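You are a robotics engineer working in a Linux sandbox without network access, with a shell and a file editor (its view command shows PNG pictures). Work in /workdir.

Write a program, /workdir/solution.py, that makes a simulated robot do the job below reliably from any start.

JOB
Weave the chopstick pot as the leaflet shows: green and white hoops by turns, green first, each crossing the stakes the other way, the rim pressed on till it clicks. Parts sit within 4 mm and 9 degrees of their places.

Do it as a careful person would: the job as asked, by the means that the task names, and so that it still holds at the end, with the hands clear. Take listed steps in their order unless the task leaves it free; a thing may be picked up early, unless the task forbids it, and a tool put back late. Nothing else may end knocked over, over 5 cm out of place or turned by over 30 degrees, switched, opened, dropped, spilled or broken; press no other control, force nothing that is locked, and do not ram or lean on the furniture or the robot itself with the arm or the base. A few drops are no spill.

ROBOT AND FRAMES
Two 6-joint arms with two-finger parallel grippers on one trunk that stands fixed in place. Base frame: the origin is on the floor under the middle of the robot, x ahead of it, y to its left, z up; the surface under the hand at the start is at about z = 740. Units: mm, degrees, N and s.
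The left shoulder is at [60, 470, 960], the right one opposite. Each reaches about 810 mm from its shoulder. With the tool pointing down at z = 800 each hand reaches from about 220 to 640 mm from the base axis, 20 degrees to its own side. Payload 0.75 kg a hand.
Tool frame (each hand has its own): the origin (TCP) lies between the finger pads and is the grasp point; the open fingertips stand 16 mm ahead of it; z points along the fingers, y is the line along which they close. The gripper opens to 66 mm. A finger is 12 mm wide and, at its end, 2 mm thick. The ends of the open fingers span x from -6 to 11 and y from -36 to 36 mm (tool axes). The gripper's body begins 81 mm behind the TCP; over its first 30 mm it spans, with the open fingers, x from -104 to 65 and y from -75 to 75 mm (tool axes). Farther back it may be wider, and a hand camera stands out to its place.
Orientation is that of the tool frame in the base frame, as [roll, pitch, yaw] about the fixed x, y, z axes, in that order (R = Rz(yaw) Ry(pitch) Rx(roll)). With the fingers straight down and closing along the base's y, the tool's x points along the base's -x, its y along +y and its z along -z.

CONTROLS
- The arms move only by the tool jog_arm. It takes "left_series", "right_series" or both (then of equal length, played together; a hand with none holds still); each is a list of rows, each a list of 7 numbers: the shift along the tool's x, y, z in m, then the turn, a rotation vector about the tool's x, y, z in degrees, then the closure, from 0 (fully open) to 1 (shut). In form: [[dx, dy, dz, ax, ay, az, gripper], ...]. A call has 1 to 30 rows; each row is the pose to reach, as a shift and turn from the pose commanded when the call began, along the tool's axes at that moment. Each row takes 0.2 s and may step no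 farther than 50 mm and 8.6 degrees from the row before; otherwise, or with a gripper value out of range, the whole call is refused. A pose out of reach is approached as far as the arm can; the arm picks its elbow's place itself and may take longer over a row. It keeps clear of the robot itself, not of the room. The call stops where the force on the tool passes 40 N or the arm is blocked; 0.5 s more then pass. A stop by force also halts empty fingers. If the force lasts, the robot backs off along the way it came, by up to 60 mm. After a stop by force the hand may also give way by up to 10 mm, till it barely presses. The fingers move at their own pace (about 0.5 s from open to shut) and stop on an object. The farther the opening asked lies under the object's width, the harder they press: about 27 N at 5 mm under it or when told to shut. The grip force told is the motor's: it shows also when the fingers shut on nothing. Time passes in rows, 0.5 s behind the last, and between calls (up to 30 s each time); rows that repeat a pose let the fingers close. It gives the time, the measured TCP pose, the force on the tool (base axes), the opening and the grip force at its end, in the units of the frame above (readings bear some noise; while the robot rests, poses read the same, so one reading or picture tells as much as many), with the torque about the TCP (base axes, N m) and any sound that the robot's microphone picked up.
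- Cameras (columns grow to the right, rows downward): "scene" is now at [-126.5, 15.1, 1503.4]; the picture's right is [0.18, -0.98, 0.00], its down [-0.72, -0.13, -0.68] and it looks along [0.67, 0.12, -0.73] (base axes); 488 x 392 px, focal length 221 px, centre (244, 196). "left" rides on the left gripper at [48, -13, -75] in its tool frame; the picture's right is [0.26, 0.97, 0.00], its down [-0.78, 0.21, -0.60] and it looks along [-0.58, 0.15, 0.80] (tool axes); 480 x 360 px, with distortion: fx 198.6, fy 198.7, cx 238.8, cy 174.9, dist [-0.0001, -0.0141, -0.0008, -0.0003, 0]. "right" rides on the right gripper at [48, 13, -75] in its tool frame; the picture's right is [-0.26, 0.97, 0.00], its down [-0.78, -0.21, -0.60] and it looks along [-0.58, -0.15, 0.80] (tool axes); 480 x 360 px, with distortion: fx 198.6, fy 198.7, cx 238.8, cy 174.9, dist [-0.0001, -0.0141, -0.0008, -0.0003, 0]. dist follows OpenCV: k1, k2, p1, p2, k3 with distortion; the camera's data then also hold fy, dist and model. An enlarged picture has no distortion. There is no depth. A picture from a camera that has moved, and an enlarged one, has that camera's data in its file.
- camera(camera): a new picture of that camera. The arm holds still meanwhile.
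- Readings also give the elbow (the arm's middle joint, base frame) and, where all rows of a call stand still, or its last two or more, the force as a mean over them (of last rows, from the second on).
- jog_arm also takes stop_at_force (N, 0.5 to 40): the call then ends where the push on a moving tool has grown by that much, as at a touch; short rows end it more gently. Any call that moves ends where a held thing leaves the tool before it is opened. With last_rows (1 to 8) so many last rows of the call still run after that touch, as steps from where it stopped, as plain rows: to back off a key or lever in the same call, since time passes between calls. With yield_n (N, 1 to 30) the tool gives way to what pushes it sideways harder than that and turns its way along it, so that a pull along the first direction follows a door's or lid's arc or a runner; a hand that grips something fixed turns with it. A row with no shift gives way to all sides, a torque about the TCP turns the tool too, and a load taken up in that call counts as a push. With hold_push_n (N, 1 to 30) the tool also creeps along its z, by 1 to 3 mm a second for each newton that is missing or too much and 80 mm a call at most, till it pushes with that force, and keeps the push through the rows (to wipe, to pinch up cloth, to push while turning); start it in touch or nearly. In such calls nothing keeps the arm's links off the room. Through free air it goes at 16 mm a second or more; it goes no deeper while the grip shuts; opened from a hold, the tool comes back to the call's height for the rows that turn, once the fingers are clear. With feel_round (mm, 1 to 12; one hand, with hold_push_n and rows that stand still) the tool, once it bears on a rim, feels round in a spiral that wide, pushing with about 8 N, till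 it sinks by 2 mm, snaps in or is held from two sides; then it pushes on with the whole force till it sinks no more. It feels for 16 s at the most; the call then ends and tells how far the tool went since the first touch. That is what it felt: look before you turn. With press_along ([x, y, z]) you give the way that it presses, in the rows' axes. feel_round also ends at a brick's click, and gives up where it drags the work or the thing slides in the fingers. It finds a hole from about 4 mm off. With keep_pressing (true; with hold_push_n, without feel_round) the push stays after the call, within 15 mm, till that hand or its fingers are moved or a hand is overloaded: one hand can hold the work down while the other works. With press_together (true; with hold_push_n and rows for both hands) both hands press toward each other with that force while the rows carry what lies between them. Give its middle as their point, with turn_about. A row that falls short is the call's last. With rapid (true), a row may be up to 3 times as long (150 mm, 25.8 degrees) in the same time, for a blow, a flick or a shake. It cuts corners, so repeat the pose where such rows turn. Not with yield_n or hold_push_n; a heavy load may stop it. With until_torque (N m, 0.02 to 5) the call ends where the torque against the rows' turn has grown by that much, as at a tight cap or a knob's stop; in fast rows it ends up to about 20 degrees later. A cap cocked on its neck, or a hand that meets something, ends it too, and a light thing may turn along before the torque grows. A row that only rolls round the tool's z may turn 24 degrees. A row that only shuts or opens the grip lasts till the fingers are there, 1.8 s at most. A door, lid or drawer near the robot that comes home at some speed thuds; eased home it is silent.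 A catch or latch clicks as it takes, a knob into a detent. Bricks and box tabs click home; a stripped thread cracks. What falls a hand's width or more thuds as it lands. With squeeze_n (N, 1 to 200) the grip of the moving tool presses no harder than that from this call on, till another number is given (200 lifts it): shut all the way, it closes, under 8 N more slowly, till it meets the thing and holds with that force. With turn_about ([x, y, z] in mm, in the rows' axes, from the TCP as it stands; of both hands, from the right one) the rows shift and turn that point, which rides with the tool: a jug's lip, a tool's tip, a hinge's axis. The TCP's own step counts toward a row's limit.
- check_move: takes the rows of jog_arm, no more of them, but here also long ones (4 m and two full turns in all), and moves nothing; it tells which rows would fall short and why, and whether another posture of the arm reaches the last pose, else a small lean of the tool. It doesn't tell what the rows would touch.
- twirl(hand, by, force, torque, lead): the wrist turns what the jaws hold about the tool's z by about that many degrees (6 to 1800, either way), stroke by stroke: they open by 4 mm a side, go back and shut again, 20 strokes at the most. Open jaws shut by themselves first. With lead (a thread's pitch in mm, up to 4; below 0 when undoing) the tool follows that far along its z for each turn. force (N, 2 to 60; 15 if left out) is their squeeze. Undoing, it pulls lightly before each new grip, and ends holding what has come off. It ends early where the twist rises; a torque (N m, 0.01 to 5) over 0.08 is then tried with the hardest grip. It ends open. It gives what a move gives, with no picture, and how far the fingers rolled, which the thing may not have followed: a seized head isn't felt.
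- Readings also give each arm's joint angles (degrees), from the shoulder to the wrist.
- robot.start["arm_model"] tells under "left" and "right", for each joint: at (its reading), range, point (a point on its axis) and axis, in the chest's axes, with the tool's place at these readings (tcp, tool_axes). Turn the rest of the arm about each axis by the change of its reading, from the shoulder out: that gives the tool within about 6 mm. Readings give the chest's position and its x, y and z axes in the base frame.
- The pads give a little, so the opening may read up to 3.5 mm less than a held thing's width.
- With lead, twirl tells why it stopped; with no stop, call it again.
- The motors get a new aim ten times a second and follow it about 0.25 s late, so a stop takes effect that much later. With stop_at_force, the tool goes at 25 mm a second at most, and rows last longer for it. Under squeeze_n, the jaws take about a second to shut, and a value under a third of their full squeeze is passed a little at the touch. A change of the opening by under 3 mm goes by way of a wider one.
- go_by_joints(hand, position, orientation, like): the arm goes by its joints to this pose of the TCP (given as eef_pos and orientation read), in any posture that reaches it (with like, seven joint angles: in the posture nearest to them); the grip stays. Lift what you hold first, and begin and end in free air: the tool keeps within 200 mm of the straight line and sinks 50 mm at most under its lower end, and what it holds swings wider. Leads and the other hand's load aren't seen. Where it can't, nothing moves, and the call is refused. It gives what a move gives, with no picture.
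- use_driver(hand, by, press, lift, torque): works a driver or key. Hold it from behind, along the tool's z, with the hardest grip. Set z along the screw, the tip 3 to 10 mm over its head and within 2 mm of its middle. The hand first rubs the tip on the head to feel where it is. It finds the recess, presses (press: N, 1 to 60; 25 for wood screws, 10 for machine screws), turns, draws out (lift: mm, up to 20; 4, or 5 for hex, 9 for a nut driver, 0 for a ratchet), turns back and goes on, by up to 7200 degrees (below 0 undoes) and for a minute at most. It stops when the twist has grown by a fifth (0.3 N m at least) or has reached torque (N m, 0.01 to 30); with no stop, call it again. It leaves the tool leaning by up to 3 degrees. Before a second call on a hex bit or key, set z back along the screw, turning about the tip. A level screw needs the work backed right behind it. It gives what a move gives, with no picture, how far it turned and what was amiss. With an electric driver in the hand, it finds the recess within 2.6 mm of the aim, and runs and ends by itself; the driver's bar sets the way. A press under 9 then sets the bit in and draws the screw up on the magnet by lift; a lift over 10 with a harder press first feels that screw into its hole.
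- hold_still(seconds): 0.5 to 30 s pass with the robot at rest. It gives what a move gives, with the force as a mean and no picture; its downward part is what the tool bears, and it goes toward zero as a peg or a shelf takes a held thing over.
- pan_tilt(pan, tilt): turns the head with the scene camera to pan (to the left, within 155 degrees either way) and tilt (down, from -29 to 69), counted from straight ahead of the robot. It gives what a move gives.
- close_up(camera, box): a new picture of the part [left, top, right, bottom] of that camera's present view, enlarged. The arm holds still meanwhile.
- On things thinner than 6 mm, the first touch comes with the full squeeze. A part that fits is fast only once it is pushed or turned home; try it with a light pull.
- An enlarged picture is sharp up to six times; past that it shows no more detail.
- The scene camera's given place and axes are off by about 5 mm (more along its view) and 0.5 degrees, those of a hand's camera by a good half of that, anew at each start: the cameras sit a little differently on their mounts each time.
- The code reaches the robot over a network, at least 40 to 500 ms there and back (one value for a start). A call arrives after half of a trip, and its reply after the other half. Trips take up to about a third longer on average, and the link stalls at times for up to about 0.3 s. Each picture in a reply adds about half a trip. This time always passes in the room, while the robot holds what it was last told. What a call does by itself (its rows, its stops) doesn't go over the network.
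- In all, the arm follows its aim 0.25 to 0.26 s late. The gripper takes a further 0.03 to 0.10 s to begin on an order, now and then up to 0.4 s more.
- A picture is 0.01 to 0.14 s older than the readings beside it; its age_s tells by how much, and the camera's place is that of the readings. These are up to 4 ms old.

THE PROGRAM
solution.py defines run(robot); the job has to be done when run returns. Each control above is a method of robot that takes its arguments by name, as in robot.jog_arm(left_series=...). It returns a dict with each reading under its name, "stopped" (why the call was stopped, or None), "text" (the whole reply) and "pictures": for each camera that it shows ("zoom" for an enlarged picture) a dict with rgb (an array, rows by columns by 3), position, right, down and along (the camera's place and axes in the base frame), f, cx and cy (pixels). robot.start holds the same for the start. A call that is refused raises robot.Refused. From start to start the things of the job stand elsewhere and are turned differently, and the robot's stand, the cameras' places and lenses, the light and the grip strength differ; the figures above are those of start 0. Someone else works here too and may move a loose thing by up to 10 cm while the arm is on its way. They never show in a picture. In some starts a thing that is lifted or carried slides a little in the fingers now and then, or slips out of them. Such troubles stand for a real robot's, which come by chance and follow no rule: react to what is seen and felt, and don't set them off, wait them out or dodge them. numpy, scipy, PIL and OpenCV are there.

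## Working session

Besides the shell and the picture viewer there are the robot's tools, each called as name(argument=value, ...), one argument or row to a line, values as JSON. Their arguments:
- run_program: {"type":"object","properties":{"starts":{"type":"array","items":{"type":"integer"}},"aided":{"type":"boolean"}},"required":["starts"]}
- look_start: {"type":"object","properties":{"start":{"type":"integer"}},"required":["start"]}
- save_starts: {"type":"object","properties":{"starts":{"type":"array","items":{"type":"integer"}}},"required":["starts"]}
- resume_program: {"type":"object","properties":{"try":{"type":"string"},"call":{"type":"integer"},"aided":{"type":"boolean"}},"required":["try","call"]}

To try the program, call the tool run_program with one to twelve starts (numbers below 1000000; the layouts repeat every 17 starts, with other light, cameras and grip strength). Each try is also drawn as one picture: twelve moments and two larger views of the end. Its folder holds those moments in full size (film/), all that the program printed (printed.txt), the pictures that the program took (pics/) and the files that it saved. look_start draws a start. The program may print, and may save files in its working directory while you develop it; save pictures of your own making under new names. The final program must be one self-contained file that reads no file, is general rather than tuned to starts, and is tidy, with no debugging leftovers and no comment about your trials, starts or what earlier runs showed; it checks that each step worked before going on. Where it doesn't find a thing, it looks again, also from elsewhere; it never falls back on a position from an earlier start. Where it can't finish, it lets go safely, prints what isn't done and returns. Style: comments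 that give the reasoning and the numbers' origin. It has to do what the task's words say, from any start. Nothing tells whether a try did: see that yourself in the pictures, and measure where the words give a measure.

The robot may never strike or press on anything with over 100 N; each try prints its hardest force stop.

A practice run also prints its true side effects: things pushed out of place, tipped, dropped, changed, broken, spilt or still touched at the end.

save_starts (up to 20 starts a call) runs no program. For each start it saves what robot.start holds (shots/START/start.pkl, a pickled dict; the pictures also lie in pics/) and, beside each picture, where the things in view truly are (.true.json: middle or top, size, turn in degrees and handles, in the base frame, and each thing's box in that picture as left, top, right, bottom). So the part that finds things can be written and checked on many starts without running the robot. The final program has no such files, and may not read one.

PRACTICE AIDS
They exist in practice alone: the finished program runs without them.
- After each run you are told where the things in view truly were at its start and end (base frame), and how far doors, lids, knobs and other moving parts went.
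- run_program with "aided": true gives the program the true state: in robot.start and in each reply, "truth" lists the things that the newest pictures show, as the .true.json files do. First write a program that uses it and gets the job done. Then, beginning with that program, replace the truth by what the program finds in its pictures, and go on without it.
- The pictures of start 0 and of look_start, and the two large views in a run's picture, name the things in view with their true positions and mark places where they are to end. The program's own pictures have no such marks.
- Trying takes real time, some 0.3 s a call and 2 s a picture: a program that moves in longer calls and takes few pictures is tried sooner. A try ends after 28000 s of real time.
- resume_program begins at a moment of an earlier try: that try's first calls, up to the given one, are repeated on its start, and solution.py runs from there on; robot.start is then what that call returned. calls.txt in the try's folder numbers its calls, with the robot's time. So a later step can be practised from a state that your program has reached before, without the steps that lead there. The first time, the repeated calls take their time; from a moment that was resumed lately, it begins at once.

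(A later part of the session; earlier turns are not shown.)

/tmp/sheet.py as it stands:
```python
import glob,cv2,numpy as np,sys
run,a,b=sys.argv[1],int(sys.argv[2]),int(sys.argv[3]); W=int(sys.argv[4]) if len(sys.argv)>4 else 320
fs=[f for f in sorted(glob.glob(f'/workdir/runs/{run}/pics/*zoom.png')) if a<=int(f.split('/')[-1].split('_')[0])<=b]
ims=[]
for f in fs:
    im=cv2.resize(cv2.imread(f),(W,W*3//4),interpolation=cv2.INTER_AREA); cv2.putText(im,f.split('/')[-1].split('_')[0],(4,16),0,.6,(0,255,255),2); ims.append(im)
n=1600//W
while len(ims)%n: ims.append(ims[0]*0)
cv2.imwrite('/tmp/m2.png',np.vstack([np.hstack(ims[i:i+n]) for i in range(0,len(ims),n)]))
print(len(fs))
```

View /tmp/m2.png

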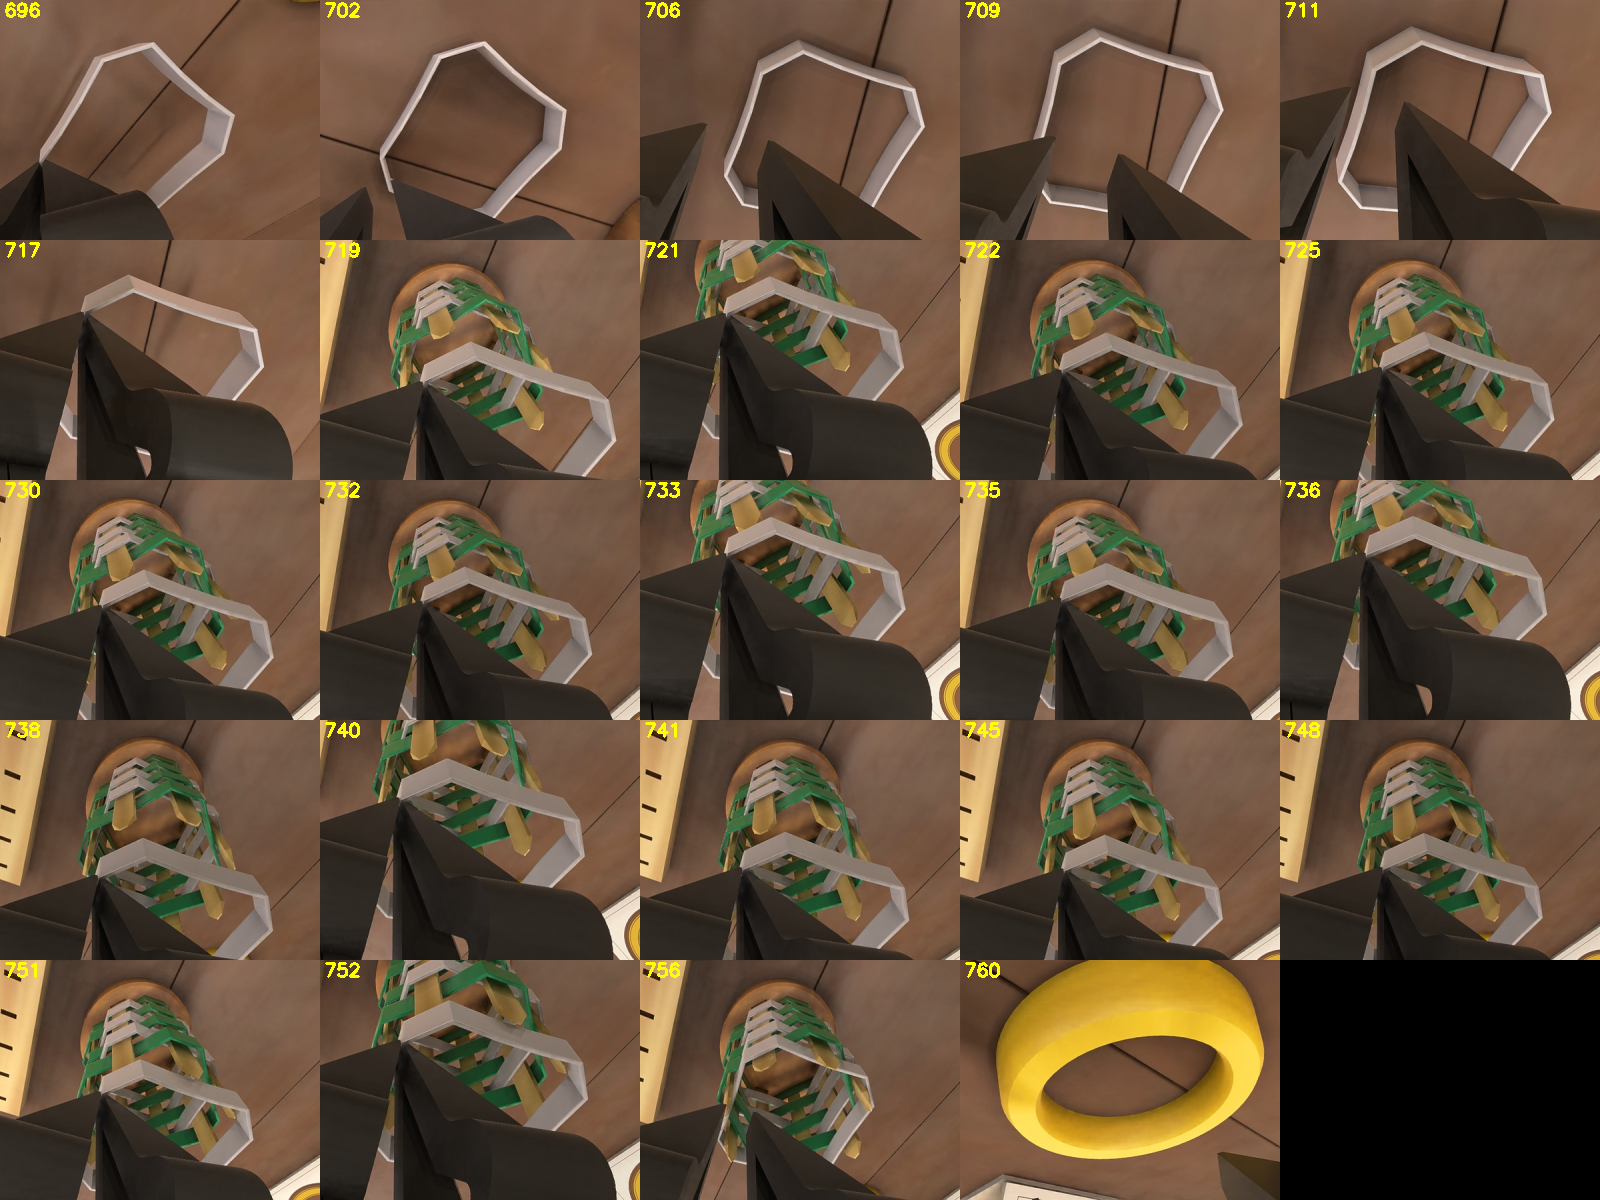

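```bash
cd /workdir; python3 /tmp/sheet.py 043_start86 758 825
```

```text
26
```

View /tmp/m2.png

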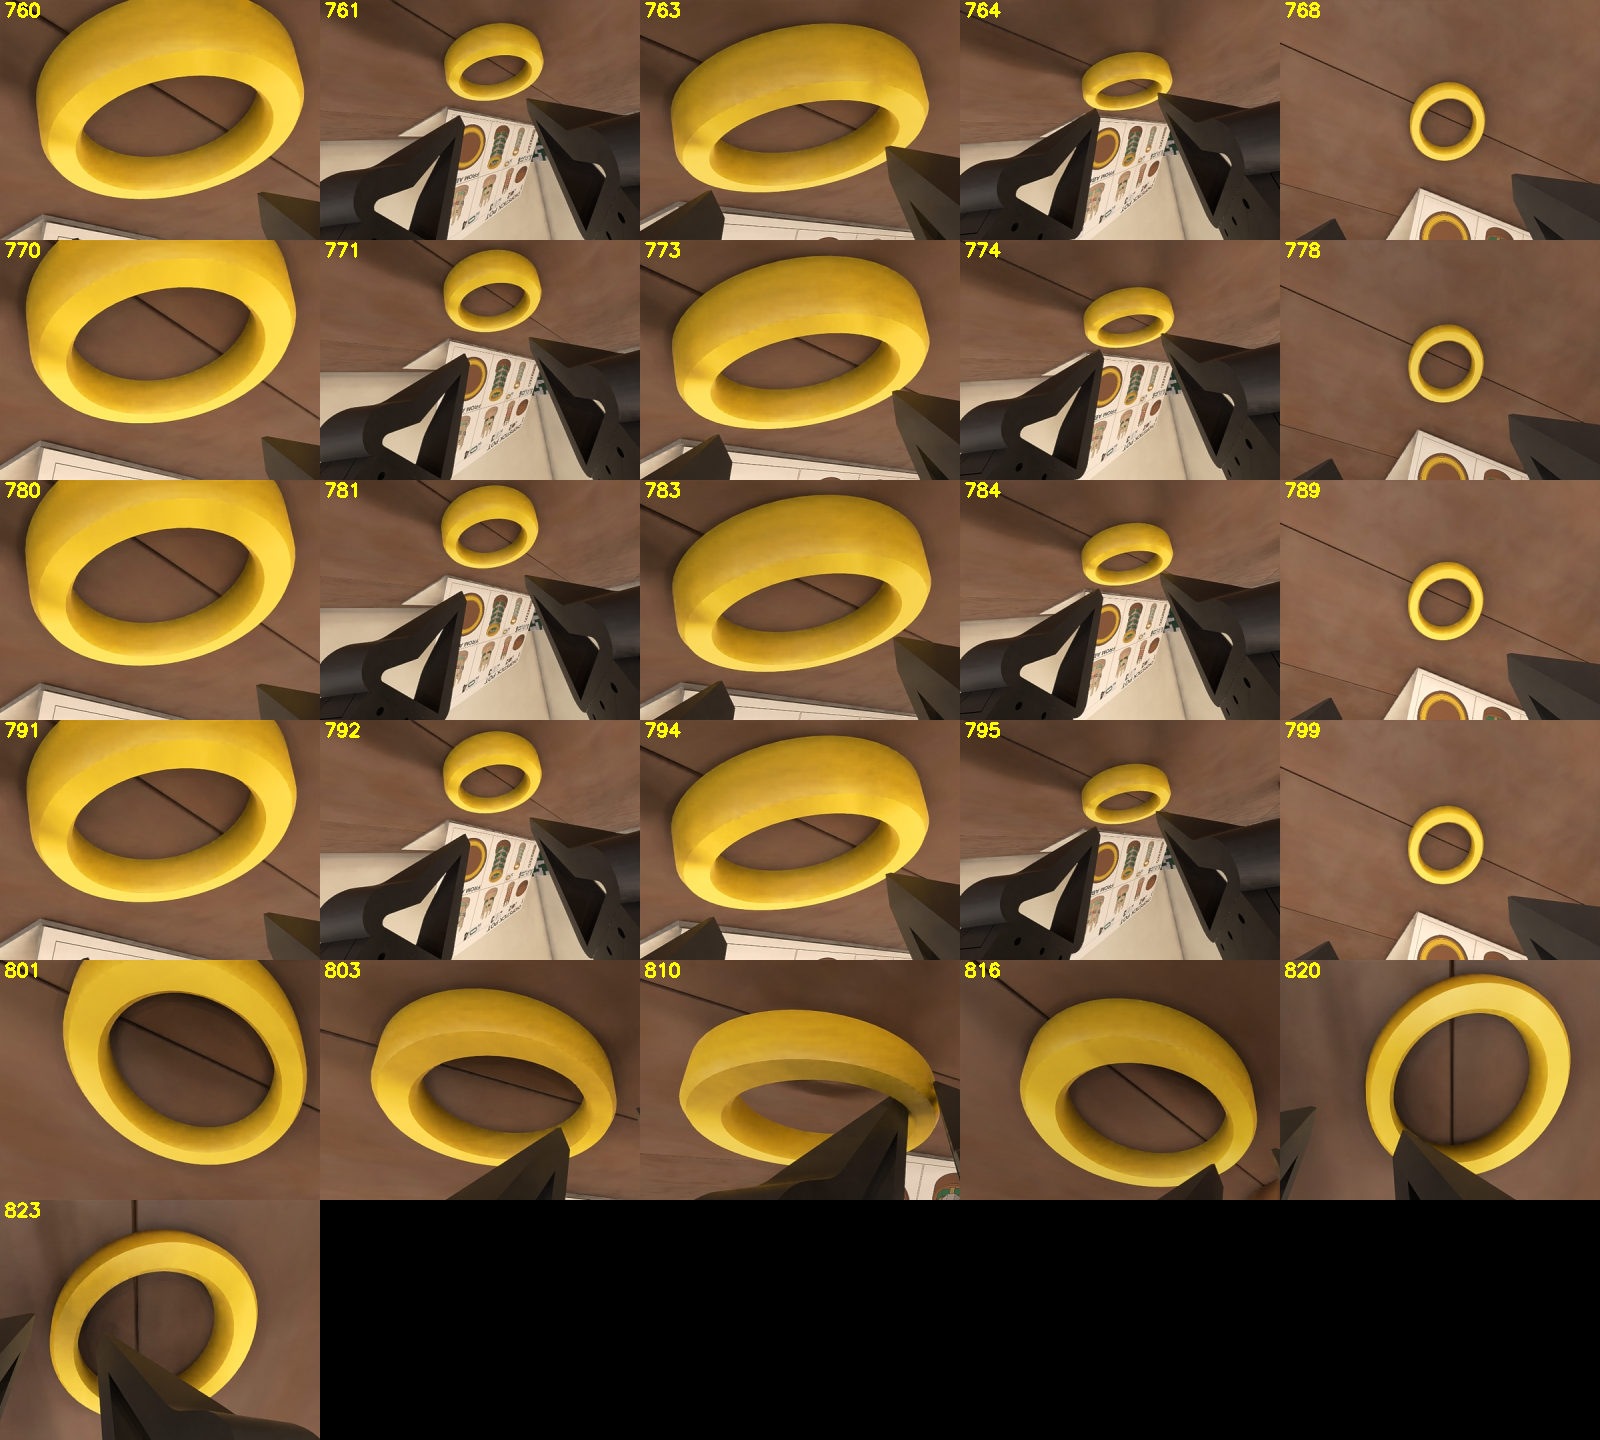

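```bash
cd /workdir; for d in runs/04[123]_start*; do cmp -s solution.py $d/solution.py && echo same; done | sort | uniq -c; cat runs/04[123]_start*/printed.txt | sort | uniq -c; grep -l "not where" runs/04[123]_start*/printed.txt | wc -l
```

```text
     17 same
     17 The pot is woven, and its rim has clicked.
      1 Trying again: the foot is not where it was.
      2 Trying again: the green hoop is not where it was.
      4 Trying again: the rim is not where it was.
      5 Trying again: the white hoop is not where it was.
8
```

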